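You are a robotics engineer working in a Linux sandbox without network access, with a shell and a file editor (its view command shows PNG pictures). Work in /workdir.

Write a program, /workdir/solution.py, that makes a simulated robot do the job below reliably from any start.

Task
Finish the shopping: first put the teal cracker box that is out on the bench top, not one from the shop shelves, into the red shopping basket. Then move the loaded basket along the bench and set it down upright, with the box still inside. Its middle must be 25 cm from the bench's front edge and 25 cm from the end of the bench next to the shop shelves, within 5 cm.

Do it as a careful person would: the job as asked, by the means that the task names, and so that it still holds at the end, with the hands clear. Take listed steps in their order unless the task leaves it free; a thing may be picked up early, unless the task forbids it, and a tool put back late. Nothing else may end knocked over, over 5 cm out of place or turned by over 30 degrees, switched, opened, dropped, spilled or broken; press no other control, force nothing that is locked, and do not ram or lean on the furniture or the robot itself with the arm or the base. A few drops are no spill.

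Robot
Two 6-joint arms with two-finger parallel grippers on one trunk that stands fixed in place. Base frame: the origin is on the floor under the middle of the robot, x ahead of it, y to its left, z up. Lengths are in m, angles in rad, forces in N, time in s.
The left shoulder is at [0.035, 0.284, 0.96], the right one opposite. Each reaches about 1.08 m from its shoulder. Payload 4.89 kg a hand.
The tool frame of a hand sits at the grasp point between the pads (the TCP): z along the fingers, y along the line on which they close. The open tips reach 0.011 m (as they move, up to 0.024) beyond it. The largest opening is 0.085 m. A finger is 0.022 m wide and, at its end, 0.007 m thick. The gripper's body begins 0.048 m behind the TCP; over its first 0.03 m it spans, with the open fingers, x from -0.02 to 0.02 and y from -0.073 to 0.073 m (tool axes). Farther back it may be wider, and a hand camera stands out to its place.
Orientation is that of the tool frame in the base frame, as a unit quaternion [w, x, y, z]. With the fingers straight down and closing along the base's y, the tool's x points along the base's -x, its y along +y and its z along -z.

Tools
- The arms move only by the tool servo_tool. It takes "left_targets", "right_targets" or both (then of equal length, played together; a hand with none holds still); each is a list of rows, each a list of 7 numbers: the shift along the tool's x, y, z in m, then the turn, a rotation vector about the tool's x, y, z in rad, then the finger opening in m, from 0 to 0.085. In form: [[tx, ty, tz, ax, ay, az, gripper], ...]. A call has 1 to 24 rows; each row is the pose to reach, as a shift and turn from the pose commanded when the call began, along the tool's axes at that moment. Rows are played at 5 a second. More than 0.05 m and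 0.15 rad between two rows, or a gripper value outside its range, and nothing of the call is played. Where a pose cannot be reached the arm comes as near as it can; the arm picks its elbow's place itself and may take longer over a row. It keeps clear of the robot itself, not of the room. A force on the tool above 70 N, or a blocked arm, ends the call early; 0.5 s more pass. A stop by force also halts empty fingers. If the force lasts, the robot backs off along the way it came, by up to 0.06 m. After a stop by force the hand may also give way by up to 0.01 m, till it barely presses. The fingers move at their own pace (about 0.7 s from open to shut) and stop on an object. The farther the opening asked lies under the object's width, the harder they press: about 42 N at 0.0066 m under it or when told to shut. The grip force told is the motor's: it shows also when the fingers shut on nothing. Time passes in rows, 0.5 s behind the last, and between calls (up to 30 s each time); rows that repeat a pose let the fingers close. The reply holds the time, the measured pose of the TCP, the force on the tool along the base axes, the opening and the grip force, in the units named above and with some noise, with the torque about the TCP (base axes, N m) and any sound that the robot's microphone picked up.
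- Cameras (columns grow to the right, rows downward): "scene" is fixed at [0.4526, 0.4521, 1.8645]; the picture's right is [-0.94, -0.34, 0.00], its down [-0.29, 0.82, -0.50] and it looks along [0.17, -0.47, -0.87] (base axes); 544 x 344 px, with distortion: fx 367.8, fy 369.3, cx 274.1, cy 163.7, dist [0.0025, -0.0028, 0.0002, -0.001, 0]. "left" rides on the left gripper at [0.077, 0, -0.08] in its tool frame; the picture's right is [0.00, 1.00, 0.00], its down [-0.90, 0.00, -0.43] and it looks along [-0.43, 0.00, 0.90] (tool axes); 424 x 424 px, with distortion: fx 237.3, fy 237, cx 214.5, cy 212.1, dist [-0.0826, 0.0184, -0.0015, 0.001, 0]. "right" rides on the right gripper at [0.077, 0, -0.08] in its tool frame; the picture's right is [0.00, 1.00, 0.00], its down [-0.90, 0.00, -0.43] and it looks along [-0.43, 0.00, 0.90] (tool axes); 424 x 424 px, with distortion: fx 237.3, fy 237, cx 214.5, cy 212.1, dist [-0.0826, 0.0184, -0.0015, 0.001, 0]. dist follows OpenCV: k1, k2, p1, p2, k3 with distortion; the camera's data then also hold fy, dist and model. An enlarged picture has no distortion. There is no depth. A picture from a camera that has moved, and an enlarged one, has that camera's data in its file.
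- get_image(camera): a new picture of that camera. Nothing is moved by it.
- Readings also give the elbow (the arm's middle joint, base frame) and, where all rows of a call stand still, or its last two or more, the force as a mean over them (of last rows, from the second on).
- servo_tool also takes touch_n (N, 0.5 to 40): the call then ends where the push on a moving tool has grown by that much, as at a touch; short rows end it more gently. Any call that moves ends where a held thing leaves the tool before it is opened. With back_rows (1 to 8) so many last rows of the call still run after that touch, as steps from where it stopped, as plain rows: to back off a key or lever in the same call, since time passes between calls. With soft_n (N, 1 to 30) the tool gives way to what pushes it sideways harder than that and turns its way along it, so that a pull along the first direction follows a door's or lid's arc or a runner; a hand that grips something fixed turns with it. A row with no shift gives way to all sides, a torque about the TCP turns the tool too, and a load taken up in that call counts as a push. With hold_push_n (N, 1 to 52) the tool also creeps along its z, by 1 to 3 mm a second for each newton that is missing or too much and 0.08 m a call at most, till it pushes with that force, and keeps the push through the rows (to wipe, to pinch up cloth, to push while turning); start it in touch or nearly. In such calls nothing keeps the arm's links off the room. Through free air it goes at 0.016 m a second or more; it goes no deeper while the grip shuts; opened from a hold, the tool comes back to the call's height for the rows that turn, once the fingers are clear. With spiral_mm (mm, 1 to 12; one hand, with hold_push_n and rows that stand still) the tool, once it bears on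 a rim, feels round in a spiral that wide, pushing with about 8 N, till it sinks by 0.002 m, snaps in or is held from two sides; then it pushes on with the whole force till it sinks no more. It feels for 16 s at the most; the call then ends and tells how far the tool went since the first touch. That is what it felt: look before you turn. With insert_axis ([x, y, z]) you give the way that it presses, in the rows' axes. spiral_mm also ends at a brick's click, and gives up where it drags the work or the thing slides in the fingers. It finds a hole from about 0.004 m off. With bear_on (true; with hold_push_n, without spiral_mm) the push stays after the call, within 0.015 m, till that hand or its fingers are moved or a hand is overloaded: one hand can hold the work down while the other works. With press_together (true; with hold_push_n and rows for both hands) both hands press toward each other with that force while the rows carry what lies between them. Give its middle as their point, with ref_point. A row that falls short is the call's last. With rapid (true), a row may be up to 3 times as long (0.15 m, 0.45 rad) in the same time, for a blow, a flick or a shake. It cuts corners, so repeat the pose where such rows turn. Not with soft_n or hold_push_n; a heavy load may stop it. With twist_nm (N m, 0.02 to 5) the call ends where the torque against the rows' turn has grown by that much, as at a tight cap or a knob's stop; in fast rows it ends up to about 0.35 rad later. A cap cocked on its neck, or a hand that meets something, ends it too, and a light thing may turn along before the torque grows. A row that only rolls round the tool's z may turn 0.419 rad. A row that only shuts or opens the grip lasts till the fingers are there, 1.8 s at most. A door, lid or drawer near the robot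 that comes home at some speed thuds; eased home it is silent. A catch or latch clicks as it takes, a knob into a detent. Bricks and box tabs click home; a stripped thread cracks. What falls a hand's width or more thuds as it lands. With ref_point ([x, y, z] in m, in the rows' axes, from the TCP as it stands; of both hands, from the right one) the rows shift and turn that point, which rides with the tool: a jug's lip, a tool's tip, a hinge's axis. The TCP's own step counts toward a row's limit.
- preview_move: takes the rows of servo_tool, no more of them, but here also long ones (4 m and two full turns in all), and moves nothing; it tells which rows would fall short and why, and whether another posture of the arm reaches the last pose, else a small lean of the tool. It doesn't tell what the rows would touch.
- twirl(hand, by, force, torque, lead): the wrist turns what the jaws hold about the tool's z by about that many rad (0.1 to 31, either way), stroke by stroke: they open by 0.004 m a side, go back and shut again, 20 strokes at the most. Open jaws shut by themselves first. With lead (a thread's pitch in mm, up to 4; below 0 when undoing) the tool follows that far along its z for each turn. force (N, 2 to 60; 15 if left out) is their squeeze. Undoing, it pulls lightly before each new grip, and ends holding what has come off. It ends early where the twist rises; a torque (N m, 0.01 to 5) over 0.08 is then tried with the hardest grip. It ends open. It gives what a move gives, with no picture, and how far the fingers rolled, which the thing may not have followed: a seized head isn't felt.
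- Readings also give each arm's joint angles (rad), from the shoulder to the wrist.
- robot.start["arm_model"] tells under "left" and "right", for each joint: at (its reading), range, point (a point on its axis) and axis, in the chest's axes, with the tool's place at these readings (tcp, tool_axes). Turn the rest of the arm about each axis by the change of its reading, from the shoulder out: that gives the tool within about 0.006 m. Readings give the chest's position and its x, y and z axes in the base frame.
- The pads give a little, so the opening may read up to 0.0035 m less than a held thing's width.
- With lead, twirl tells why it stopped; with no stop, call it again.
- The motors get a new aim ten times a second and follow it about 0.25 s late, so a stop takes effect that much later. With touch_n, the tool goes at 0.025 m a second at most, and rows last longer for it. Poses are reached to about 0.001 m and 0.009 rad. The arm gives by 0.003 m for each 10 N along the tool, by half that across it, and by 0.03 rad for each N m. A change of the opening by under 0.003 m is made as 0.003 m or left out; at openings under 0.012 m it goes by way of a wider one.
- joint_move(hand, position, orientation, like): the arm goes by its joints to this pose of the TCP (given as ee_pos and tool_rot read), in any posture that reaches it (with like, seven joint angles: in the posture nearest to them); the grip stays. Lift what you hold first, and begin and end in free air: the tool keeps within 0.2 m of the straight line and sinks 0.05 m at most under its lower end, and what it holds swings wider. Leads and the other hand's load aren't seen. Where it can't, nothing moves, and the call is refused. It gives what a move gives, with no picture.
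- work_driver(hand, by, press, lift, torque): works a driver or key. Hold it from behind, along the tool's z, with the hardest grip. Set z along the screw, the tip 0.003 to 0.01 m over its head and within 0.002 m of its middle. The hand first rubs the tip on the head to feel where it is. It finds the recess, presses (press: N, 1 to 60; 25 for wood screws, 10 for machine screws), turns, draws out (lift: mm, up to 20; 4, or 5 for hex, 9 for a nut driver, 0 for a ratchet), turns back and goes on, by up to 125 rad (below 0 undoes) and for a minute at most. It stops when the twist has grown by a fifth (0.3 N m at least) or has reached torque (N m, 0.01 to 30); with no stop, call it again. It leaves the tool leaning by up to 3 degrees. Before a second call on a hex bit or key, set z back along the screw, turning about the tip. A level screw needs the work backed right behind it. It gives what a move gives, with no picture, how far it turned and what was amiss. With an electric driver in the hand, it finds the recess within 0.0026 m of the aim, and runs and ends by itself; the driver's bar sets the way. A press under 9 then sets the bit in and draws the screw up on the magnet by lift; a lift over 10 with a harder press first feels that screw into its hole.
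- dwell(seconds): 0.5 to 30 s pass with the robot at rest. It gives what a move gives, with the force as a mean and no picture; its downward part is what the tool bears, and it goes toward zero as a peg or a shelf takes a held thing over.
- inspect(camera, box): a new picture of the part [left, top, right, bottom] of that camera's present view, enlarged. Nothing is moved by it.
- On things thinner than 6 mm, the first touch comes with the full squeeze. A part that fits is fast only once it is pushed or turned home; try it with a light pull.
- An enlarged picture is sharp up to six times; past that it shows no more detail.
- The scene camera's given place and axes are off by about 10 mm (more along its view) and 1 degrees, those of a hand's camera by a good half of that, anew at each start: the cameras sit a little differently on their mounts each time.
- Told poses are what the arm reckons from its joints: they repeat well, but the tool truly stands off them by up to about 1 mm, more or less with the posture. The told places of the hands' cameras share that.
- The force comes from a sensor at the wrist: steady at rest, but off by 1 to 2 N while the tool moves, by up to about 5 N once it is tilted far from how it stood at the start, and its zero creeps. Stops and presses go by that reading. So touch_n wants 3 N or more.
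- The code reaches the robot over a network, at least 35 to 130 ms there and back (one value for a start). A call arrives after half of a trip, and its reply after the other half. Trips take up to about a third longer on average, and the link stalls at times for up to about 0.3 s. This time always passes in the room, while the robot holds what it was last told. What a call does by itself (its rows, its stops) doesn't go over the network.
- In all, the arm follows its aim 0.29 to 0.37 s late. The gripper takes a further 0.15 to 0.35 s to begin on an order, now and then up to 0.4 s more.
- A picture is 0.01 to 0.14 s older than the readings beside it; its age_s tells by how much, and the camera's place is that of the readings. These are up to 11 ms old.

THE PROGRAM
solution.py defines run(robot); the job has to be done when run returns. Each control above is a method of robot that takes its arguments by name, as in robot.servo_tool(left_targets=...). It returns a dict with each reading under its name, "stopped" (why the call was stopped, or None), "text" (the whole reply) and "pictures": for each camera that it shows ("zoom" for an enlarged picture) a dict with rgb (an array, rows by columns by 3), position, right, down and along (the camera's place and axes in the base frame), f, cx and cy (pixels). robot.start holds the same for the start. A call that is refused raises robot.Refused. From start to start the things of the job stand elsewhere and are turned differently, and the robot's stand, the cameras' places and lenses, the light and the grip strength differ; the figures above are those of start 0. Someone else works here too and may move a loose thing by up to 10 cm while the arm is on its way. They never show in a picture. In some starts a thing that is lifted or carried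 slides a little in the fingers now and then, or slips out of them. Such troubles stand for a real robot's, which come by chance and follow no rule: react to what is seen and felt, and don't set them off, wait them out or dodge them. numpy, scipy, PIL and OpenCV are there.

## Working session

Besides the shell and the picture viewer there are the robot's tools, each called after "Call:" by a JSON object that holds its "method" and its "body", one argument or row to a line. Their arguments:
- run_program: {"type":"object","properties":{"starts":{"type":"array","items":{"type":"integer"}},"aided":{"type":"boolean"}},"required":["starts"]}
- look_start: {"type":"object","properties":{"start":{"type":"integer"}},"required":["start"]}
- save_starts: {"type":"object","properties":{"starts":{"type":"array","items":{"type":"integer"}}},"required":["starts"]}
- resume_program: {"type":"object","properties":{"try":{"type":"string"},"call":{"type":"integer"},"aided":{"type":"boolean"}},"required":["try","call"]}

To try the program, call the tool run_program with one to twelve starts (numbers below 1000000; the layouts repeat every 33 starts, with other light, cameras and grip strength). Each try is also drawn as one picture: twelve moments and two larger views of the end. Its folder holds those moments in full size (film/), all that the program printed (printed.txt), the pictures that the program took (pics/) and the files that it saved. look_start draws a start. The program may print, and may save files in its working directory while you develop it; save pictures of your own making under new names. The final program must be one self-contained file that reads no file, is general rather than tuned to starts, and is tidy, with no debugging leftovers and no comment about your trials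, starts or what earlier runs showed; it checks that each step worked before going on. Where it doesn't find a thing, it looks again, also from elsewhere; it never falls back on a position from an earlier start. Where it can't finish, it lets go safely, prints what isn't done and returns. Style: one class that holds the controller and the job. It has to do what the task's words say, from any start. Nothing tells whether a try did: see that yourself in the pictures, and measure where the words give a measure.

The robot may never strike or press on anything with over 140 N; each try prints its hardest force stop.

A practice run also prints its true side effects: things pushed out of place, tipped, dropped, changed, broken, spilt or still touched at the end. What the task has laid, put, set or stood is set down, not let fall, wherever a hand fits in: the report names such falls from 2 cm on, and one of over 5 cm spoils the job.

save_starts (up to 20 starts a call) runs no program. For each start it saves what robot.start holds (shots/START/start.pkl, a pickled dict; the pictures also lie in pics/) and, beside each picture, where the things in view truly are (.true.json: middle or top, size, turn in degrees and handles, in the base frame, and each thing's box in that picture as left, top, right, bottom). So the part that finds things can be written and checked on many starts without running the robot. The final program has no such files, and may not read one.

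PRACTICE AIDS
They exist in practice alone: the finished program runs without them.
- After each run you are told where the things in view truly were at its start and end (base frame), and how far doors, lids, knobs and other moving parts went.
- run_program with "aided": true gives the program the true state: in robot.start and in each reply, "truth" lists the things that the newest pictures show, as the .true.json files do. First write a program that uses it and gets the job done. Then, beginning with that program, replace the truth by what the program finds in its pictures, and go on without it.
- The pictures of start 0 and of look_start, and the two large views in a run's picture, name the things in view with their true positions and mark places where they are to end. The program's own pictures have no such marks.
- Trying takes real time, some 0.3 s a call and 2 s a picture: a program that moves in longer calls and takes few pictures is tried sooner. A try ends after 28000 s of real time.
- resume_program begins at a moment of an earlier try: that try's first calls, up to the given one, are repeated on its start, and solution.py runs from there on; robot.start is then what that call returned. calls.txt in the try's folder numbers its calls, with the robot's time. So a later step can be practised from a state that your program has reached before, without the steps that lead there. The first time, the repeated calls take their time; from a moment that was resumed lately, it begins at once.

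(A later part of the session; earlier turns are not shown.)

Call:
{"method": "run_program", "body": {
  "starts": [2018,2021,2023,2024,2029,2032,2036,2044,2015,2022,2034,2039],
  "aided": true
}}

```text
start 2018: the program ran to its end; ended at 159 s after 74 calls; force stops 0; side effects: none; picture: runs/027_start2018/film.png
truly, at the start (base frame, m): butter cracker box middle [0.596, -0.414, 0.966], turned 2.0 degrees; shopping basket middle [0.853, 0.04, 0.975], turned -96.0 degrees; bench top top [0.911, -0.275, 0.86], turned -90.0 degrees
truly, at the end (base frame, m): butter cracker box middle [0.761, 0.444, 0.97], turned 46.0 degrees; shopping basket middle [0.761, 0.445, 0.975], turned -96.0 degrees; bench top top [0.911, -0.275, 0.86], turned -90.0 degrees; flap middle [0.641, -0.555, 1.04], turned to -0.0 degrees (shut 0.0, open 170.0); shopping basket right handle middle [0.745, 0.284, 1.094], turned to 90.0 degrees (shut 90.0, open -12.0)
truly, parts that move: flap turns from 0 (shut) to 170 (open) degrees: -0 at the start, -0 to -0 on the way, -0 at the end; shopping basket left handle turns from 90 (shut) to -12 (open) degrees: 90 at the start, 90 to 90 on the way, 90 at the end; shopping basket right handle turns from 90 (shut) to -12 (open) degrees: 90 at the start, 90 to 90 on the way, 90 at the end; ink pad lid turns from 0 (shut) to 180 (open) degrees: -0 at the start, -0 to -0 on the way, -0 at the end; cash key slides from 0 (shut) to 3 (open) mm: -0 at the start, -0 to -0 on the way, -0 at the end; total key slides from 0 (shut) to 3 (open) mm: -0 at the start, -0 to -0 on the way, -0 at the end; cash drawer slides from 0 (shut) to 270 (open) mm: 0 at the start, 0 to 0 on the way, 0 at the end; clear key slides from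 0 (shut) to 3 (open) mm: -0 at the start, -0 to -0 on the way, -0 at the end
Done: the box is in the basket, which stands 0.3 cm from its mark.

start 2021: the program ran to its end; ended at 214 s after 102 calls; force stops 0; side effects: none; picture: runs/027_start2021/film.png
truly, at the start (base frame, m): butter cracker box middle [0.85, -0.283, 0.966], turned 90.0 degrees; shopping basket middle [0.792, 0.064, 0.975], turned -177.0 degrees; bench top top [0.911, -0.325, 0.86], turned -90.0 degrees; shopping basket right handle middle [0.631, 0.053, 1.094], turned to 90.0 degrees (shut 90.0, open -12.0); flap middle [0.641, -0.605, 1.04], turned to -0.0 degrees (shut 0.0, open 170.0); cocoa cookie box middle [0.641, -0.605, 0.95], turned -90.0 degrees
truly, at the end (base frame, m): butter cracker box middle [0.756, 0.409, 0.892], turned 1.0 degrees; shopping basket middle [0.755, 0.409, 0.975], turned -178.0 degrees; bench top top [0.911, -0.325, 0.86], turned -90.0 degrees; shopping basket right handle middle [0.594, 0.402, 1.094], turned to 90.0 degrees (shut 90.0, open -12.0); flap middle [0.641, -0.605, 1.04], turned to -0.0 degrees (shut 0.0, open 170.0)
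truly, parts that move: shopping basket right handle turns from 90 (shut) to -12 (open) degrees: 90 at the start, 90 to 90 on the way, 90 at the end; flap turns from 0 (shut) to 170 (open) degrees: -0 at the start, -0 to -0 on the way, -0 at the end; shopping basket left handle turns from 90 (shut) to -12 (open) degrees: 90 at the start, 90 to 90 on the way, 90 at the end; void key slides from 0 (shut) to 3 (open) mm: -0 at the start, -0 to -0 on the way, -0 at the end; clear key slides from 0 (shut) to 3 (open) mm: -0 at the start, -0 to -0 on the way, -0 at the end; no sale key slides from 0 (shut) to 3 (open) mm: -0 at the start, -0 to -0 on the way, -0 at the end; total key slides from 0 (shut) to 3 (open) mm: -0 at the start, -0 to -0 on the way, -0 at the end; 0 key slides from 0 (shut) to 3 (open) mm: -0 at the start, -0 to -0 on the way, -0 at the end
Setback: the load slipped out of the fingers.
Done: the box is in the basket, which stands 2.0 cm from its mark.

start 2023: the program ran to its end; ended at 216 s after 107 calls; force stops 0; side effects: none; picture: runs/027_start2023/film.png
truly, at the start (base frame, m): butter cracker box middle [0.585, -0.338, 0.966], turned 99.0 degrees; shopping basket middle [0.667, 0.05, 0.975], turned 90.0 degrees; bench top top [0.911, -0.275, 0.86], turned -90.0 degrees; shopping basket right handle middle [0.665, 0.212, 1.094], turned to 90.0 degrees (shut 90.0, open -12.0); shopping basket left handle middle [0.667, -0.112, 1.094], turned to 90.0 degrees (shut 90.0, open -12.0)
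truly, at the end (base frame, m): butter cracker box middle [0.755, 0.45, 0.97], turned 72.0 degrees; shopping basket middle [0.753, 0.458, 0.975], turned 105.0 degrees; bench top top [0.911, -0.275, 0.86], turned -90.0 degrees; flap middle [0.641, -0.555, 1.04], turned to -0.0 degrees (shut 0.0, open 170.0); shopping basket right handle middle [0.709, 0.614, 1.094], turned to 90.0 degrees (shut 90.0, open -12.0)
truly, parts that move: shopping basket right handle turns from 90 (shut) to -12 (open) degrees: 90 at the start, 90 to 90 on the way, 90 at the end; shopping basket left handle turns from 90 (shut) to -12 (open) degrees: 90 at the start, 89.9 to 90 on the way, 90 at the end; flap turns from 0 (shut) to 170 (open) degrees: -0 at the start, -0 to -0 on the way, -0 at the end; ink pad lid turns from 0 (shut) to 180 (open) degrees: -0 at the start, -0 to -0 on the way, -0 at the end; cash drawer slides from 0 (shut) to 270 (open) mm: 0 at the start, 0 to 0 on the way, 0 at the end; clear key slides from 0 (shut) to 3 (open) mm: -0 at the start, -0 to -0 on the way, -0 at the end; void key slides from 0 (shut) to 3 (open) mm: -0 at the start, -0 to -0 on the way, -0 at the end; no sale key slides from 0 (shut) to 3 (open) mm: -0 at the start, -0 to -0 on the way, -0 at the end
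Setback: the load slipped out of the fingers.
Done: the box is in the basket, which stands 0.8 cm from its mark.

start 2024: the program ran to its end; ended at 382 s after 186 calls; force stops 0; side effects: none; picture: runs/027_start2024/film.png
truly, at the start (base frame, m): butter cracker box middle [0.639, -0.439, 0.966], turned -67.0 degrees; shopping basket middle [0.708, -0.074, 0.975], turned 15.0 degrees; bench top top [0.861, -0.325, 0.86], turned -90.0 degrees; shopping basket left handle middle [0.551, -0.115, 1.094], turned to 90.0 degrees (shut 90.0, open -12.0)
truly, at the end (base frame, m): butter cracker box middle [0.707, 0.42, 0.97], turned 49.0 degrees; shopping basket middle [0.711, 0.402, 0.975], turned 15.0 degrees; bench top top [0.861, -0.325, 0.86], turned -90.0 degrees; shopping basket left handle middle [0.555, 0.36, 1.094], turned to 90.0 degrees (shut 90.0, open -12.0); flap middle [0.591, -0.605, 1.04], turned to -0.0 degrees (shut 0.0, open 170.0)
truly, parts that move: shopping basket left handle turns from 90 (shut) to -12 (open) degrees: 90 at the start, 90 to 90 on the way, 90 at the end; flap turns from 0 (shut) to 170 (open) degrees: -0 at the start, -0 to -0 on the way, -0 at the end; shopping basket right handle turns from 90 (shut) to -12 (open) degrees: 90 at the start, 90 to 90 on the way, 90 at the end; ink pad lid turns from 0 (shut) to 180 (open) degrees: -0 at the start, -0 to -0 on the way, -0 at the end; void key slides from 0 (shut) to 3 (open) mm: -0 at the start, -0 to -0 on the way, -0 at the end; clear key slides from 0 (shut) to 3 (open) mm: -0 at the start, -0 to -0 on the way, -0 at the end; no sale key slides from 0 (shut) to 3 (open) mm: -0 at the start, -0 to -0 on the way, -0 at the end; total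 key slides from 0 (shut) to 3 (open) mm: -0 at the start, -0 to -0 on the way, -0 at the end
Setback: the load slipped out of the fingers.
Setback: the box has slid in the fingers.
Setback: the load slipped out of the fingers.
Setback: the load slipped out of the fingers.
Done: the box is in the basket, which stands 0.3 cm from its mark.

start 2029: the program ran to its end; ended at 148 s after 70 calls; force stops 0; side effects: none; picture: runs/027_start2029/film.png
truly, at the start (base frame, m): butter cracker box middle [0.656, -0.529, 0.966], turned 162.0 degrees; shopping basket middle [0.748, -0.087, 0.975], turned -177.0 degrees; bench top top [0.861, -0.375, 0.86], turned -90.0 degrees; shopping basket right handle middle [0.586, -0.097, 1.095], turned to 90.0 degrees (shut 90.0, open -12.0)
truly, at the end (base frame, m): butter cracker box middle [0.716, 0.348, 0.97], turned -139.0 degrees; shopping basket middle [0.718, 0.348, 0.975], turned -147.0 degrees; bench top top [0.861, -0.375, 0.86], turned -90.0 degrees; shopping basket right handle middle [0.583, 0.26, 1.094], turned to 90.0 degrees (shut 90.0, open -12.0); flap middle [0.591, -0.655, 1.04], turned to -0.0 degrees (shut 0.0, open 170.0)
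truly, parts that move: shopping basket right handle turns from 90 (shut) to -12 (open) degrees: 90 at the start, 90 to 90 on the way, 90 at the end; flap turns from 0 (shut) to 170 (open) degrees: -0 at the start, -0 to -0 on the way, -0 at the end; shopping basket left handle turns from 90 (shut) to -12 (open) degrees: 90 at the start, 90 to 90 on the way, 90 at the end; ink pad lid turns from 0 (shut) to 180 (open) degrees: -0 at the start, -0 to -0 on the way, -0 at the end; no sale key slides from 0 (shut) to 3 (open) mm: -0 at the start, -0 to -0 on the way, -0 at the end; clear key slides from 0 (shut) to 3 (open) mm: -0 at the start, -0 to -0 on the way, -0 at the end; total key slides from 0 (shut) to 3 (open) mm: -0 at the start, -0 to -0 on the way, -0 at the end; void key slides from 0 (shut) to 3 (open) mm: -0 at the start, -0 to -0 on the way, -0 at the end
Done: the box is in the basket, which stands 0.1 cm from its mark.

start 2032: the program ran to its end; ended at 171 s after 85 calls; force stops 0; side effects: none; picture: runs/027_start2032/film.png
truly, at the start (base frame, m): butter cracker box middle [0.663, -0.406, 0.966], turned -167.0 degrees; shopping basket middle [0.775, -0.112, 0.975], turned -165.0 degrees; bench top top [0.911, -0.375, 0.86], turned -90.0 degrees; shopping basket right handle middle [0.619, -0.154, 1.094], turned to 90.0 degrees (shut 90.0, open -12.0)
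truly, at the end (base frame, m): butter cracker box middle [0.771, 0.354, 0.97], turned -122.0 degrees; shopping basket middle [0.768, 0.348, 0.975], turned -151.0 degrees; bench top top [0.911, -0.375, 0.86], turned -90.0 degrees; shopping basket right handle middle [0.627, 0.27, 1.094], turned to 90.0 degrees (shut 90.0, open -12.0); flap middle [0.641, -0.655, 1.04], turned to -0.0 degrees (shut 0.0, open 170.0)
truly, parts that move: shopping basket right handle turns from 90 (shut) to -12 (open) degrees: 90 at the start, 90 to 90 on the way, 90 at the end; flap turns from 0 (shut) to 170 (open) degrees: -0 at the start, -0 to -0 on the way, -0 at the end; shopping basket left handle turns from 90 (shut) to -12 (open) degrees: 90 at the start, 90 to 90 on the way, 90 at the end; ink pad lid turns from 0 (shut) to 180 (open) degrees: -0 at the start, -0 to -0 on the way, -0 at the end; void key slides from 0 (shut) to 3 (open) mm: -0 at the start, -0 to -0 on the way, -0 at the end; clear key slides from 0 (shut) to 3 (open) mm: -0 at the start, -0 to -0 on the way, -0 at the end; no sale key slides from 0 (shut) to 3 (open) mm: -0 at the start, -0 to -0 on the way, -0 at the end; total key slides from 0 (shut) to 3 (open) mm: -0 at the start, -0 to -0 on the way, -0 at the end
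Done: the box is in the basket, which stands 0.7 cm from its mark.

start 2036: the program ran to its end; ended at 143 s after 73 calls; force stops 0; side effects: none; picture: runs/027_start2036/film.png
truly, at the start (base frame, m): butter cracker box middle [0.692, -0.202, 0.966], turned 3.0 degrees; shopping basket middle [0.725, 0.046, 0.975], turned -165.0 degrees; shopping basket right handle middle [0.569, 0.004, 1.095], turned to 90.0 degrees (shut 90.0, open -12.0)
truly, at the end (base frame, m): butter cracker box middle [0.713, 0.443, 0.97], turned 18.0 degrees; shopping basket middle [0.711, 0.444, 0.975], turned -165.0 degrees; bench top top [0.861, -0.275, 0.86], turned -90.0 degrees; shopping basket right handle middle [0.555, 0.402, 1.094], turned to 90.0 degrees (shut 90.0, open -12.0); flap middle [0.591, -0.555, 1.04], turned to -0.0 degrees (shut 0.0, open 170.0); cocoa cookie box middle [0.591, -0.555, 0.95], turned -90.0 degrees
truly, parts that move: shopping basket right handle turns from 90 (shut) to -12 (open) degrees: 90 at the start, 90 to 90 on the way, 90 at the end; flap turns from 0 (shut) to 170 (open) degrees: -0 at the start, -0 to -0 on the way, -0 at the end; shopping basket left handle turns from 90 (shut) to -12 (open) degrees: 90 at the start, 90 to 90 on the way, 90 at the end; no sale key slides from 0 (shut) to 3 (open) mm: -0 at the start, -0 to -0 on the way, -0 at the end; clear key slides from 0 (shut) to 3 (open) mm: -0 at the start, -0 to -0 on the way, -0 at the end; total key slides from 0 (shut) to 3 (open) mm: -0 at the start, -0 to -0 on the way, -0 at the end; void key slides from 0 (shut) to 3 (open) mm: -0 at the start, -0 to -0 on the way, -0 at the end; ink pad lid turns from 0 (shut) to 180 (open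) degrees: -0 at the start, -0 to -0 on the way, -0 at the end
Done: the box is in the basket, which stands 0.4 cm from its mark.

start 2044: the program ran to its end; ended at 215 s after 105 calls; force stops 0; side effects: none; picture: runs/027_start2044/film.png
truly, at the start (base frame, m): butter cracker box middle [0.558, -0.312, 0.966], turned 32.0 degrees; shopping basket middle [0.684, 0.019, 0.975], turned -8.0 degrees; bench top top [0.911, -0.325, 0.86], turned -90.0 degrees; shopping basket left handle middle [0.524, 0.044, 1.094], turned to 90.0 degrees (shut 90.0, open -12.0)
truly, at the end (base frame, m): butter cracker box middle [0.76, 0.404, 0.97], turned 78.0 degrees; shopping basket middle [0.763, 0.403, 0.975], turned 6.0 degrees; bench top top [0.911, -0.325, 0.86], turned -90.0 degrees; shopping basket left handle middle [0.602, 0.386, 1.094], turned to 90.0 degrees (shut 90.0, open -12.0); flap middle [0.641, -0.605, 1.04], turned to -0.0 degrees (shut 0.0, open 170.0)
truly, parts that move: shopping basket left handle turns from 90 (shut) to -12 (open) degrees: 90 at the start, 90 to 90 on the way, 90 at the end; flap turns from 0 (shut) to 170 (open) degrees: -0 at the start, -0 to -0 on the way, -0 at the end; shopping basket right handle turns from 90 (shut) to -12 (open) degrees: 90 at the start, 90 to 90 on the way, 90 at the end; cash drawer slides from 0 (shut) to 270 (open) mm: 0 at the start, 0 to 0 on the way, 0 at the end; ink pad lid turns from 0 (shut) to 180 (open) degrees: -0 at the start, -0 to -0 on the way, -0 at the end; void key slides from 0 (shut) to 3 (open) mm: -0 at the start, -0 to -0 on the way, -0 at the end; clear key slides from 0 (shut) to 3 (open) mm: -0 at the start, -0 to -0 on the way, -0 at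 the end; no sale key slides from 0 (shut) to 3 (open) mm: -0 at the start, -0 to -0 on the way, -0 at the end
Setback: the box has slid in the fingers.
Done: the box is in the basket, which stands 0.6 cm from its mark.

start 2015: the program ran to its end; ended at 163 s after 77 calls; force stops 0; side effects: none; picture: runs/027_start2015/film.png
truly, at the start (base frame, m): butter cracker box middle [0.652, -0.268, 0.966], turned -97.0 degrees; shopping basket middle [0.655, 0.07, 0.975], turned 97.0 degrees; bench top top [0.911, -0.275, 0.86], turned -90.0 degrees; shopping basket left handle middle [0.675, -0.091, 1.094], turned to 90.0 degrees (shut 90.0, open -12.0); shopping basket right handle middle [0.633, 0.23, 1.094], turned to 90.0 degrees (shut 90.0, open -12.0)
truly, at the end (base frame, m): butter cracker box middle [0.761, 0.45, 0.97], turned -128.0 degrees; shopping basket middle [0.763, 0.45, 0.975], turned 97.0 degrees; bench top top [0.911, -0.275, 0.86], turned -90.0 degrees; flap middle [0.641, -0.555, 1.04], turned to -0.0 degrees (shut 0.0, open 170.0); shopping basket right handle middle [0.741, 0.61, 1.094], turned to 90.0 degrees (shut 90.0, open -12.0)
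truly, parts that move: shopping basket left handle turns from 90 (shut) to -12 (open) degrees: 90 at the start, 90 to 90 on the way, 90 at the end; shopping basket right handle turns from 90 (shut) to -12 (open) degrees: 90 at the start, 90 to 90 on the way, 90 at the end; flap turns from 0 (shut) to 170 (open) degrees: -0 at the start, -0 to -0 on the way, -0 at the end; cash drawer slides from 0 (shut) to 270 (open) mm: 0 at the start, 0 to 0 on the way, 0 at the end; ink pad lid turns from 0 (shut) to 180 (open) degrees: -0 at the start, -0 to -0 on the way, -0 at the end; void key slides from 0 (shut) to 3 (open) mm: -0 at the start, -0 to -0 on the way, -0 at the end; no sale key slides from 0 (shut) to 3 (open) mm: -0 at the start, -0 to -0 on the way, -0 at the end; clear key slides from 0 (shut) to 3 (open) mm: -0 at the start, -0 to -0 on the way, -0 at the end
Done: the box is in the basket, which stands 0.4 cm from its mark.

start 2022: the program ran to its end; ended at 294 s after 136 calls; force stops 0; side effects: none; picture: runs/027_start2022/film.png
truly, at the start (base frame, m): butter cracker box middle [0.648, -0.283, 0.966], turned 10.0 degrees; shopping basket middle [0.724, 0.203, 0.975], turned -105.0 degrees; bench top top [0.911, -0.275, 0.86], turned -90.0 degrees; shopping basket right handle middle [0.683, 0.046, 1.094], turned to 90.0 degrees (shut 90.0, open -12.0); shopping basket left handle middle [0.767, 0.359, 1.094], turned to 90.0 degrees (shut 90.0, open -12.0)
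truly, at the end (base frame, m): butter cracker box middle [0.778, 0.471, 0.97], turned 87.0 degrees; shopping basket middle [0.779, 0.445, 0.975], turned -90.0 degrees; bench top top [0.911, -0.275, 0.86], turned -90.0 degrees; flap middle [0.641, -0.555, 1.04], turned to -0.0 degrees (shut 0.0, open 170.0)
truly, parts that move: shopping basket right handle turns from 90 (shut) to -12 (open) degrees: 90 at the start, 90 to 90 on the way, 90 at the end; shopping basket left handle turns from 90 (shut) to -12 (open) degrees: 90 at the start, 90 to 90 on the way, 90 at the end; flap turns from 0 (shut) to 170 (open) degrees: -0 at the start, -0 to -0 on the way, -0 at the end; void key slides from 0 (shut) to 3 (open) mm: -0 at the start, -0 to -0 on the way, -0 at the end; ink pad lid turns from 0 (shut) to 180 (open) degrees: -0 at the start, -0 to -0 on the way, -0 at the end; cash drawer slides from 0 (shut) to 270 (open) mm: 0 at the start, 0 to 0 on the way, 0 at the end; clear key slides from 0 (shut) to 3 (open) mm: -0 at the start, -0 to -0 on the way, -0 at the end; no sale key slides from 0 (shut) to 3 (open) mm: -0 at the start, -0 to -0 on the way, -0 at the end
Setback: the load slipped out of the fingers.
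Setback: the load slipped out of the fingers.
Done: the box is in the basket, which stands 0.4 cm from its mark.

start 2034: the program ran to its end; ended at 190 s after 97 calls; force stops 0; side effects: none; picture: runs/027_start2034/film.png
truly, at the start (base frame, m): butter cracker box middle [0.466, -0.576, 0.966], turned 97.0 degrees; shopping basket middle [0.579, -0.016, 0.975], turned -87.0 degrees; bench top top [0.811, -0.375, 0.86], turned -90.0 degrees; shopping basket left handle middle [0.57, 0.145, 1.094], turned to 90.0 degrees (shut 90.0, open -12.0); shopping basket right handle middle [0.59, -0.178, 1.094], turned to 90.0 degrees (shut 90.0, open -12.0)
truly, at the end (base frame, m): butter cracker box middle [0.659, 0.342, 0.97], turned -141.0 degrees; shopping basket middle [0.657, 0.346, 0.975], turned -86.0 degrees; bench top top [0.811, -0.375, 0.86], turned -90.0 degrees; shopping basket left handle middle [0.646, 0.508, 1.094], turned to 90.0 degrees (shut 90.0, open -12.0); flap middle [0.549, -0.651, 1.04], turned to -0.0 degrees (shut 0.0, open 170.0); shopping basket right handle middle [0.67, 0.185, 1.094], turned to 90.0 degrees (shut 90.0, open -12.0)
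truly, parts that move: shopping basket left handle turns from 90 (shut) to -12 (open) degrees: 90 at the start, 90 to 90 on the way, 90 at the end; shopping basket right handle turns from 90 (shut) to -12 (open) degrees: 90 at the start, 90 to 90 on the way, 90 at the end; flap turns from 0 (shut) to 170 (open) degrees: -0 at the start, -0 to -0 on the way, -0 at the end; ink pad lid turns from 0 (shut) to 180 (open) degrees: -0 at the start, -0 to -0 on the way, -0 at the end; clear key slides from 0 (shut) to 3 (open) mm: -0 at the start, -0 to -0 on the way, -0 at the end; void key slides from 0 (shut) to 3 (open) mm: -0 at the start, -0 to -0 on the way, -0 at the end; no sale key slides from 0 (shut) to 3 (open) mm: -0 at the start, -0 to -0 on the way, -0 at the end; total key slides from 0 (shut) to 3 (open) mm: -0 at the start, -0 to -0 on the way, -0 at the end
Setback: the load slipped out of the fingers.
Done: the box is in the basket, which stands 0.4 cm from its mark.

start 2039: the program ran to its end; ended at 248 s after 124 calls; force stops 0; side effects: none; picture: runs/027_start2039/film.png
truly, at the start (base frame, m): butter cracker box middle [0.553, -0.344, 0.966], turned -14.0 degrees; shopping basket middle [0.664, 0.019, 0.975], turned 16.0 degrees; bench top top [0.861, -0.325, 0.86], turned -90.0 degrees; shopping basket left handle middle [0.508, -0.025, 1.094], turned to 90.0 degrees (shut 90.0, open -12.0)
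truly, at the end (base frame, m): butter cracker box middle [0.746, 0.371, 0.97], turned -131.0 degrees; shopping basket middle [0.721, 0.403, 0.975], turned 16.0 degrees; bench top top [0.861, -0.325, 0.86], turned -90.0 degrees; shopping basket left handle middle [0.565, 0.359, 1.094], turned to 90.0 degrees (shut 90.0, open -12.0); flap middle [0.591, -0.605, 1.04], turned to -0.0 degrees (shut 0.0, open 170.0)
truly, parts that move: shopping basket left handle turns from 90 (shut) to -12 (open) degrees: 90 at the start, 90 to 90 on the way, 90 at the end; flap turns from 0 (shut) to 170 (open) degrees: -0 at the start, -0 to -0 on the way, -0 at the end; shopping basket right handle turns from 90 (shut) to -12 (open) degrees: 90 at the start, 90 to 90 on the way, 90 at the end; ink pad lid turns from 0 (shut) to 180 (open) degrees: -0 at the start, -0 to -0 on the way, -0 at the end; no sale key slides from 0 (shut) to 3 (open) mm: -0 at the start, -0 to -0 on the way, -0 at the end; clear key slides from 0 (shut) to 3 (open) mm: -0 at the start, -0 to -0 on the way, -0 at the end; total key slides from 0 (shut) to 3 (open) mm: -0 at the start, -0 to -0 on the way, -0 at the end; void key slides from 0 (shut) to 3 (open) mm: -0 at the start, -0 to -0 on the way, -0 at the end
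Setback: the load slipped out of the fingers.
Done: the box is in the basket, which stands 0.1 cm from its mark.
```

```bash
cd /workdir && ls && cat dev/p0_head.py
```

```text
build.sh
cal.npy
calls.py
clean.py
dev
devlib.py
dl.py
exp
fing.py
hooks
logs.py
mont.py
mounts.pkl
old
pics
runmont.py
runs
shape.py
shape2.py
shots
showsay.sh
slips.py
solution.py
start0
t1.py
t2.py
t3.py
tab.py
tc2.py
tc5.py
tcarry.py
tcorner.py
tfit.py
tk.py
tplan.py
tplan2.py
trel.py
tretake.py
tri.py
tv.py
tview.py
view
"""Put the teal cracker box into the red basket, then carry the basket to the end of the bench."""
from collections import Counter, namedtuple
from itertools import combinations, product

import cv2
import numpy as np
from scipy.ndimage import gaussian_filter1d, map_coordinates, maximum_filter1d, uniform_filter, uniform_filter1d
from scipy.optimize import minimize
from scipy.spatial.transform import Rotation

HANDS = ("left", "right")
OTHER = {"left": "right", "right": "left"}
AHEAD, LEFT, UP = np.eye(3)

# The things of the job, in metres. A thing's frame has x along its length and z upward.
BENCH_Z = 0.86
UPRIGHT, ON_EDGE, FLAT = (0.127, 0.055, 0.212), (0.212, 0.055, 0.127), (0.212, 0.127, 0.055)
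BOX_GRIP = 16                           # N; much more would crush the box
BOX_SHARE = 0.37                        # of the loaded basket's weight
BASKET_HEIGHT = 0.23
BASKET_FLOOR = 0.004
RIM = np.array([0.215, 0.150])          # half sizes of the rim's outside
RIM_MIDDLE = RIM - 0.0065
RIM_CORNER = 0.045
FOOT = np.array([0.172, 0.107])         # half sizes of the basket's underside
WALL_LEAN = np.radians(8)
HANDLE_TOP = BASKET_HEIGHT + 0.010      # the handles lie folded on the rim
LOW_LIFT = 0.035                        # things are carried low, so that they have not far to fall
BOX_LIFT = 0.05
RIM_GAP = 0.045                         # the box keeps this far from the rim as it goes up and over
GOAL = np.array([0.25, -0.25, 0])       # from the bench's front corner at the shelves
GOAL_TOLERANCE = 0.025
ROUNDS = 16
PATIENCE = 4                            # the job is given up when the same setback has come this often

# Blocks that the arms keep out of (least and greatest x, y, z), measured from that corner.
FURNITURE = np.array([
    [(0, -3, -1), (1, 0, 0.04)],                    # the bench and the small things on it
    [(0.43, -3, 0), (1, -0.85, 0.10)],              # the till's keys
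    [(0.48, -3, 0), (1, -0.42, 0.20)],              # the scanner and the carton
    [(0.52, -3, 0), (1, -0.72, 0.40)],              # the till's display
    [(0.09, -3, 0), (0.17, -1.195, 0.185)],         # other goods
    [(0.27, 0.135, -1), (3, 3, 2)]])                # the shelves

# The hand.
OPEN = 0.085
NARROW = 0.07                           # for the box between the basket's walls
RIM_OPEN = 0.058
HOVER = 0.09                            # a hand waits this far back from a grip
CAMERA = np.array([[0, -0.9024, -0.4309, 0.0768], [1, 0, 0, 0], [0, -0.4309, 0.9024, -0.0803], [0, 0, 0, 1]])
NEAREST = 0.01                          # a camera shows nothing nearer
HAND_BALLS = np.array([                 # x, y, z, radius in the tool frame
    [0, 0, -0.26, 0.05], [0, 0, -0.19, 0.046], [0, 0, -0.145, 0.042], [0, 0, -0.11, 0.04],
    [0.05, 0, -0.098, 0.014], [0.082, 0, -0.088, 0.028],
    [0, 0.052, -0.068, 0.022], [0, -0.052, -0.068, 0.022],
    [0, 0.05, -0.03, 0.016], [0, -0.05, -0.03, 0.016], [0, 0.046, 0, 0.014], [0, -0.046, 0, 0.014]])
FINGER_BALLS = 6

Limb = namedtuple("Limb", "base upper fore offset wrist hand limits")
View = namedtuple("View", "rgb eye matrix free")
Colour = namedtuple("Colour", "hue hue_range chroma doubt")
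Shape = namedtuple("Shape", "colour size height parts")
Sighting = namedtuple("Sighting", "shape pose seen match spill")


class Trouble(Exception):
    """A step did not work."""


# ---------------------------------------------------------------- geometry

def unit(v):
    return v / np.linalg.norm(v, axis=-1, keepdims=True)


def dot(a, b):
    return np.sum(a * b, axis=-1)


def frame(place=(0, 0, 0), turn=(0, 0, 0)):
    """Poses (4 x 4) from places and rotation vectors."""
    place, turn = np.broadcast_arrays(np.asarray(place, float), np.asarray(turn, float))
    pose = np.tile(np.eye(4), place.shape[:-1] + (1, 1))
    pose[..., :3, :3] = Rotation.from_rotvec(turn.reshape(-1, 3).copy()).as_matrix().reshape(turn.shape + (3,))
    pose[..., :3, 3] = place
    return pose


def aimed(place, z, x):
    """Poses with the given z axis and the x axis nearest to the given one."""
    place, z, x = np.broadcast_arrays(np.asarray(place, float), unit(z), x)
    x = unit(x - z * dot(x, z)[..., None])
    pose = frame(place)
    pose[..., :3, :3] = np.stack([x, np.cross(z, x), z], axis=-1)
    return pose


def level(x, y, z, yaw):
    return frame(np.stack(np.broadcast_arrays(x, y, z), axis=-1), np.multiply.outer(yaw, UP))


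def yaw_of(pose):
    return np.arctan2(pose[..., 1, 0], pose[..., 0, 0])


def placed(pose, points):
    return points @ np.swapaxes(pose[..., :3, :3], -1, -2) + pose[..., None, :3, 3]


def raised(pose, height):
    return frame(UP * height) @ pose


def offset_to(start, end):
    """Shift and rotation vector, in the axes of start, that lead to end."""
    step = np.linalg.inv(start) @ end
    return step[..., :3, 3], Rotation.from_matrix(step[..., :3, :3]).as_rotvec()


def apart(a, b):
    return [np.linalg.norm(part) for part in offset_to(a, b)]


def eased(rows):
    """Shares of a way for rows that begin and end gently; the longest is 1.5 times the mean."""
    t = np.arange(1, rows + 1) / rows
    return t * t * (3 - 2 * t)


def grid(*axes):
    return [g.ravel() for g in np.meshgrid(*axes, indexing="ij")]


def ring(half, corner, height, steps=5):
    """Points round a level rectangle with rounded corners."""
    points = []
    for k, signs in enumerate([(1, 1), (-1, 1), (-1, -1), (1, -1)]):
        for a in (k + np.linspace(0, 1, steps)) * np.pi / 2:
            points.append([*((half - corner) * signs + corner * np.array([np.cos(a), np.sin(a)])), height])
    return np.array(points)


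def rim_distance(points):
    """Signed level distance from the middle of the rim, for points in the basket's frame."""
    over = np.abs(points[..., :2]) - (RIM_MIDDLE - RIM_CORNER)
    return np.linalg.norm(np.maximum(over, 0), axis=-1) + np.minimum(over.max(axis=-1), 0) - RIM_CORNER


def wall_distance(points):
    """The same from the basket's leaning wall, at the height of each point."""
    return rim_distance(points) + np.tan(WALL_LEAN) * np.maximum(BASKET_HEIGHT - points[..., 2], 0)


def pinch(top, down, along, lean, room):
    """Grips on an edge at `top`, leaning along it (above 0 the camera is uppermost).

    The edge comes no farther into the hand than `room` behind the grasp point.
    """
    cos, sin = np.cos(lean)[..., None], np.sin(lean)[..., None]
    depth = room * cos - 0.02 * np.abs(sin)
    return aimed(top + depth * down, cos * down + sin * along, cos * along - sin * down)


def standoff(grip):
    """Where a hand waits before and after a grip: back along its fingers, and above the basket."""
    pose = grip @ frame(-HOVER * UP)
    pose[..., 2, 3] = np.maximum(pose[..., 2, 3], BENCH_Z + HANDLE_TOP + 0.035)
    return pose


def downward(x, y):
    return aimed([x, y, BENCH_Z + 0.47], -UP, -AHEAD)


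CUBE = np.array(list(product((-0.5, 0.5), repeat=3)))
GIRTH = np.array(list(product(np.linspace(-0.5, 0.5, 7), (-0.5, 0, 0.5), [-0.3])))       # a level cut through a box
TEAL = Colour(hue=172, hue_range=26, chroma=0.17, doubt=0.25)
RED = Colour(hue=-2, hue_range=18, chroma=0.3, doubt=0.4)
BOXES = [Shape(TEAL, size, BENCH_Z + size[2] / 2, [(1, CUBE * size)]) for size in (UPRIGHT, ON_EDGE, FLAT)]
BASKET = Shape(RED, (*(2 * RIM), BASKET_HEIGHT), BENCH_Z, [
    (1, np.vstack([ring(RIM, RIM_CORNER, BASKET_HEIGHT), ring(RIM, RIM_CORNER, BASKET_HEIGHT - 0.02),
                   ring(FOOT, 0.025, 0.002)])),
    (-2, ring(RIM - 0.001, RIM_CORNER, BASKET_HEIGHT + 0.004)),         # the dark handles lie between these two
    (2, ring(RIM - 0.011, RIM_CORNER - 0.01, BASKET_HEIGHT + 0.004))])
PARKED = {"left": downward(0.42, 0.42), "right": downward(0.42, -0.45)}


# ---------------------------------------------------------------- kinematics

def limb_from(model, chest):
    """Link lengths and joint limits of an arm with three parallel joints."""
    points, across = np.array(model["point"]) + chest, unit(np.array(model["axis"][1]))

    def length(v):
        return np.linalg.norm(v - across * dot(v, across))

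    return Limb(base=points[0], upper=length(points[3] - points[1]), fore=length(points[4] - points[3]),
                offset=dot(points[5] - points[0], across), wrist=abs(dot(points[6] - points[5], model["axis"][5])),
                hand=dot(np.array(model["tcp"]) + chest - points[5], np.array(model["tool_axes"][2])),
                limits=np.array([[-1.4, 1.4], model["range"][1], model["range"][3], [-0.1, 3.4], [-1.15, 1.15],
                                 np.array(model["range"][6]) * 0.985]))


def joints_for(limb, pose):
    """Elbow-up joint angles (heading, shoulder, elbow, pitch, swing, roll) and the reach to spare."""
    x, z = pose[..., :3, 0], pose[..., :3, 2]
    centre = pose[..., :3, 3] - limb.hand * z - limb.base
    radius = np.maximum(np.hypot(centre[..., 0], centre[..., 1]), abs(limb.offset))
    heading = np.arctan2(centre[..., 1], centre[..., 0]) - np.arcsin(limb.offset / radius)
    forward = np.stack([np.cos(heading), np.sin(heading), 0 * heading], axis=-1)
    across = np.cross(UP, forward)
    tilt = np.arctan2(-dot(z, forward), -z[..., 2])
    link = np.cos(tilt)[..., None] * forward - np.sin(tilt)[..., None] * UP
    wrist = centre - limb.wrist * link
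    out, high = dot(wrist, forward), wrist[..., 2]
    span = np.hypot(out, high)
    elbow = np.arccos(np.clip((span**2 - limb.upper**2 - limb.fore**2) / (2 * limb.upper * limb.fore), -1, 1))
    shoulder = np.arctan2(out, high) - np.arctan2(limb.fore * np.sin(elbow), limb.upper + limb.fore * np.cos(elbow))
    joints = np.stack([heading, shoulder, elbow, shoulder + elbow - tilt, np.arcsin(np.clip(dot(z, across), -1, 1)),
                       np.arctan2(-dot(x, np.cross(z, link)), -dot(x, link))], axis=-1)
    allowed = np.all((joints >= limb.limits[:, 0]) & (joints <= limb.limits[:, 1]), axis=-1)
    return joints, np.where(allowed, limb.upper + limb.fore - span, -1.0)


def arm_at(limb, joints):
    """The tool's pose, and balls (middles, radii) that cover the arm from the shoulder to the fingers."""
    heading, shoulder, elbow, pitch, swing, roll = np.moveaxis(joints, -1, 0)[..., None]
    forward = np.cos(heading) * AHEAD + np.sin(heading) * LEFT
    across = np.cross(UP, forward)

    def leaning(angle):
        return np.sin(angle) * forward + np.cos(angle) * UP

    tilt = shoulder + elbow - pitch
    upper, fore, link = limb.upper * leaning(shoulder), limb.fore * leaning(shoulder + elbow), leaning(tilt + np.pi / 2)
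    side, wrist = limb.offset * across, limb.base + upper + fore
    z = np.sin(swing) * across - np.cos(swing) * leaning(tilt)
    pose = aimed(wrist + side + limb.wrist * link + limb.hand * z, z,
                 -np.cos(roll) * link - np.sin(roll) * np.cross(z, link))
    balls = [(limb.base + side + t * upper, 0.07) for t in (0.5, 0.75, 1.0)]
    balls += [(limb.base + upper + t * fore, 0.05) for t in np.linspace(0, 0.85, 7)]
    balls += [(wrist + t * side, 0.05) for t in (-0.12, 0.45)] + [(wrist + side + t * link, 0.05) for t in (-0.02, 0.04)]
    middles = np.concatenate([np.stack([b[0] for b in balls], axis=-2), placed(pose, HAND_BALLS[:, :3])], axis=-2)
    return pose, middles, np.concatenate([[b[1] for b in balls], HAND_BALLS[:, 3]])


def gap_between(first, second):
    """Least gap between two sets of balls."""
    (a, a_radii), (b, b_radii) = first, second
    gaps = np.linalg.norm(a[..., :, None, :] - b[..., None, :, :], axis=-1) - a_radii[:, None] - b_radii
    return gaps.min(axis=(-1, -2))
```

```bash
cd /workdir && cat dev/p3_job.py
```

```text
    # ------------------------------------------------------------ looking

    def look(self, hand, past_box=False):
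        """A view from the hand's camera, without what the fingers, the other arm and, if asked, the box hide."""
        other = OTHER[hand]
        blockers = [placed(self.aim[hand], part) for part in finger_parts(self.reading[hand + "_gripper_width"])]
        blockers += [middle + 1.7 * radius * CUBE for middle, radius in zip(*self.balls(other, self.aim[other]))]
        if past_box:
            blockers.append(placed(self.box, 1.15 * CUBE * self.box_shape.size))
        return view_from(self.robot.get_image(camera=hand)["pictures"][hand], self.mount[hand], blockers)

    def survey(self):
        """Learn how the cameras sit, roughly where the basket and the box are, and where the bench's corner is."""
        self.travel({"left": downward(0.53, 0.33), "right": downward(0.53, -0.33)})
        for hand in HANDS:
            pictures = [reply["pictures"][hand] for reply in (self.robot.start, self.robot.get_image(camera=hand))]
            self.mount[hand] = camera_mount(pictures, self.reading[hand + "_gripper_width"])
        views = [self.look(hand) for hand in HANDS]
        basket, box = sight(views, [BASKET]), sight(views[1:], BOXES)
        self.basket = basket.pose if certain(basket, 0.1) else None
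        self.box = box.pose if box else None
        beyond = 0.15 + (0 if self.basket is None else self.basket[1, 3])
        corners = [bench_corner(views[0], beyond)]
        for x, y in ((0.56, 0.5), (0.46, 0.42), (0.6, 0.4), (0.46, 0.62), (0.42, 0.25)):
            self.travel({"left": downward(x, y)})
            corners.append(bench_corner(self.look("left"), beyond))
            for (first, first_clarity), (second, second_clarity) in combinations(corners, 2):
                if np.linalg.norm(first - second) < 0.025 and min(first_clarity, second_clarity) > 1.5:
                    self.corner = np.append((first + second) / 2, BENCH_Z)
                    return
        raise Trouble("the bench's corner was not found")

    def search(self, hand, shapes, last, places, distance):
        """Look down on the last known place and then on the others, until two views from apart agree on the thing."""
        for place in ([] if last is None else [last[:3, 3]]) + [self.corner + [x, y, 0] for x, y in places]:
            views = []
            for _ in range(4):
                target = np.append(place[:2], BENCH_Z + 0.15)
                pose = self.view_pose(hand, target, distance, self.aim[OTHER[hand]], elsewhere=bool(views))
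                if pose is None:
                    break
                self.travel({hand: pose})
                views = views[-1:] + [self.look(hand)]
                sighting = sight(views, shapes, last, self.corner[1])
                if len(views) == 2 and certain(sighting, 0.85):
                    return sighting, views
                if sighting is None:
                    break
                place = sighting.pose[:3, 3]
        return None, None

    def find_things(self):
        """Find the basket and the box anew."""
        self.travel({"right": PARKED["right"]})
        basket, views = self.search("left", [BASKET], self.basket, product((0.25, 0.4), (-0.6, -0.3, -0.9)), 0.5)
        if basket is None:
            raise Trouble("the basket was not found")
        self.basket = basket.pose
        box = sight(views, BOXES, None, self.corner[1])
        if box is None or box.match < 0.3 or not self.in_basket(box.pose):
            last = box.pose if certain(box, 0.7) else self.box
            self.travel({"left": PARKED["left"]})
            box = self.search("right", BOXES, last, product((0.15, 0.35), (-1, -0.75, -1.25, -0.5)), 0.36)[0]
        if box is None:
            raise Trouble("the box was not found")
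        self.box, self.box_shape = box.pose, box.shape

    def from_rim(self, box):
        return rim_distance((np.linalg.inv(self.basket) @ box)[:3, 3])

    def in_basket(self, box):
        return self.from_rim(box) < -0.02

    def look_again(self, view, shape, pose, seen):
        """The pose of a thing as a new view shows it, if it is still about where it was."""
        sighting = sight([view], [shape], pose, self.corner[1])
        if certain(sighting, seen):
            shift, turn = apart(pose, sighting.pose)
            if max(shift, turn * shape.size[0] / 2) < 0.015:
                return sighting.pose
        raise Trouble("a thing is no longer where it was")

    def confirm(self, hands, shape, pose, slack):
        if not in_place([self.look(hand) for hand in hands], shape, pose, slack):
            raise Trouble("a thing was moved while the hands came near")

    # ------------------------------------------------------------ the job

    def grip_box(self, hand, grip):
        """From its standoff, the hand takes the box by its top, no harder than needed."""
        self.box = self.look_again(self.look(hand), self.box_shape, self.box, 0.5)
        self.line({hand: standoff(self.box @ grip)})
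        self.reach_for({hand: self.box @ grip})
        self.confirm([hand], self.box_shape, self.box, 0.008)
        for opening in (0.049, 0.046, 0.043, 0.040, 0.037):
            self.set_fingers([hand], opening)
            if self.reading[hand + "_grasp_force"] > BOX_GRIP:
                break
        if not self.holds(hand) or not 0.044 < self.reading[hand + "_gripper_width"] < 0.062:
            raise Trouble("the fingers did not close on the box")

    def bring_box(self, hand, grip, way, step):
        """Move the held box through its poses, and keep track of where it is or fell."""
        try:
            self.bring({hand: way @ grip}, step)
        finally:
            self.box = self.aim[hand] @ np.linalg.inv(grip)
            self.fallen = not self.holds(hand)

    def put_box_in_basket(self, grip, approach, crossing):
        """The right hand brings the box to the basket, over the rim and down, while the left one watches the basket."""
        way = np.array([*approach[::3], *crossing]) @ grip
        watch = self.view_pose("left", self.basket[:3, 3] + 0.15 * UP, 0.5, way)
        if watch is None:
            raise Trouble("the left hand has no room to watch the basket")
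        self.travel({"left": watch, "right": standoff(self.box @ grip)})
        self.grip_box("right", grip)
        self.look_again(self.look("left", past_box=True), BASKET, self.basket, 0.3)
        gripped = self.look("right")
        self.bring_box("right", grip, approach, 0.03)
        self.look_again(self.look("left", past_box=True), BASKET, self.basket, 0.3)
        if overlap(gripped, self.look("right"), TEAL) < 0.65:
            raise Trouble("the box has slid in the fingers")
        try:
            self.bring_box("right", grip, crossing, 0.047)
        except Trouble:
            if not self.fallen:
                above = raised(self.box, crossing[0, 2, 3] - self.box[2, 3])
                self.bring_box("right", grip, np.array([above, crossing[0], approach[-1]]), 0.03)
            raise
        self.let_go()

    def load_box(self):
        """Put the box into the basket; where the basket stands in the hand's way, it is set aside a little first."""
        if self.box_shape.size == FLAT:
            raise Trouble("the box lies flat and is too wide for the fingers")
        plan = self.plan_loading()
        if plan is not None:
            self.put_box_in_basket(*plan)
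        elif self.from_rim(self.box) < 0.12:
            self.carry_basket(self.basket[:3, 3] + 0.06 * LEFT)
        else:
            raise Trouble("the hand cannot get at the box")

    def restand_box(self, hand, grip, way):
        """Take up a box that has fallen into the basket, and set it down there by hand."""
        self.park()
        self.opening[hand] = NARROW
        self.travel({hand: standoff(self.box @ grip)})
        self.grip_box(hand, grip)
        self.bring_box(hand, grip, way, 0.02)
        self.let_go()

    def carry_basket(self, goal):
        """Take the basket by two sides of its rim, so that it stays level, and carry it to the goal."""
        grips, turn = self.plan_carry(goal)
        self.opening = dict.fromkeys(HANDS, RIM_OPEN)
        self.travel({hand: standoff(self.basket @ grips[hand]) for hand in HANDS})
        self.confirm(HANDS, BASKET, self.basket, 0.012)
        self.reach_for({hand: self.basket @ grips[hand] for hand in HANDS})
        self.confirm(HANDS, BASKET, self.basket, 0.012)
        self.set_fingers(HANDS, 0.0)
        if not all(self.holds(hand) and self.reading[hand + "_gripper_width"] < 0.03 for hand in HANDS):
            raise Trouble("the fingers did not close on the rim")
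        path = raised(self.carry_path(goal, turn, np.linspace(0, 1, 31)), LOW_LIFT)
        try:
            self.bring({hand: path[:1] @ grips[hand] for hand in HANDS}, 0.008)
            self.bring({hand: path @ grips[hand] for hand in HANDS}, 0.025)
        finally:
            now = self.aim["left"] @ np.linalg.inv(grips["left"])
            self.basket = level(*now[:2, 3], BENCH_Z, yaw_of(now))
        self.let_go()

    def run(self):
        """Look, do the next step that is open, and look again, until all is done."""
        missing = "the box is not in the basket, and the basket is not at its place"
        setbacks, retakes = Counter(), 2
        for _ in range(ROUNDS):
            try:
                if self.corner is None:
                    self.survey()
                self.find_things()
                if not self.in_basket(self.box):
                    self.load_box()
                    continue
                missing = "the loaded basket is not known to stand at its place"
                off_goal = np.linalg.norm(self.basket[:3, 3] - self.corner - GOAL)
                plan = self.plan_restanding() if self.fallen and retakes else None
                if plan is not None:
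                    retakes -= 1
                    self.restand_box(*plan)
                elif off_goal > GOAL_TOLERANCE:
                    self.carry_basket(self.corner + GOAL)
                elif self.fallen:
                    missing = "the loaded basket is at its place, but the box fell into it and was not set down"
                    break
                else:
                    self.park()
                    print(f"Done: the box is in the basket, which stands {100 * off_goal:.1f} cm from its mark.")
                    return
            except (Trouble, self.robot.Refused) as trouble:
                print(f"Setback: {trouble}.")
                self.let_go()
                self.variety = min(self.variety + 0.1, 0.4)
                setbacks[str(trouble)] += 1
                if setbacks[str(trouble)] == PATIENCE:
                    break
        self.park()
        print(f"Not done: {missing}.")


def run(robot):
    Shopper(robot).run()
```

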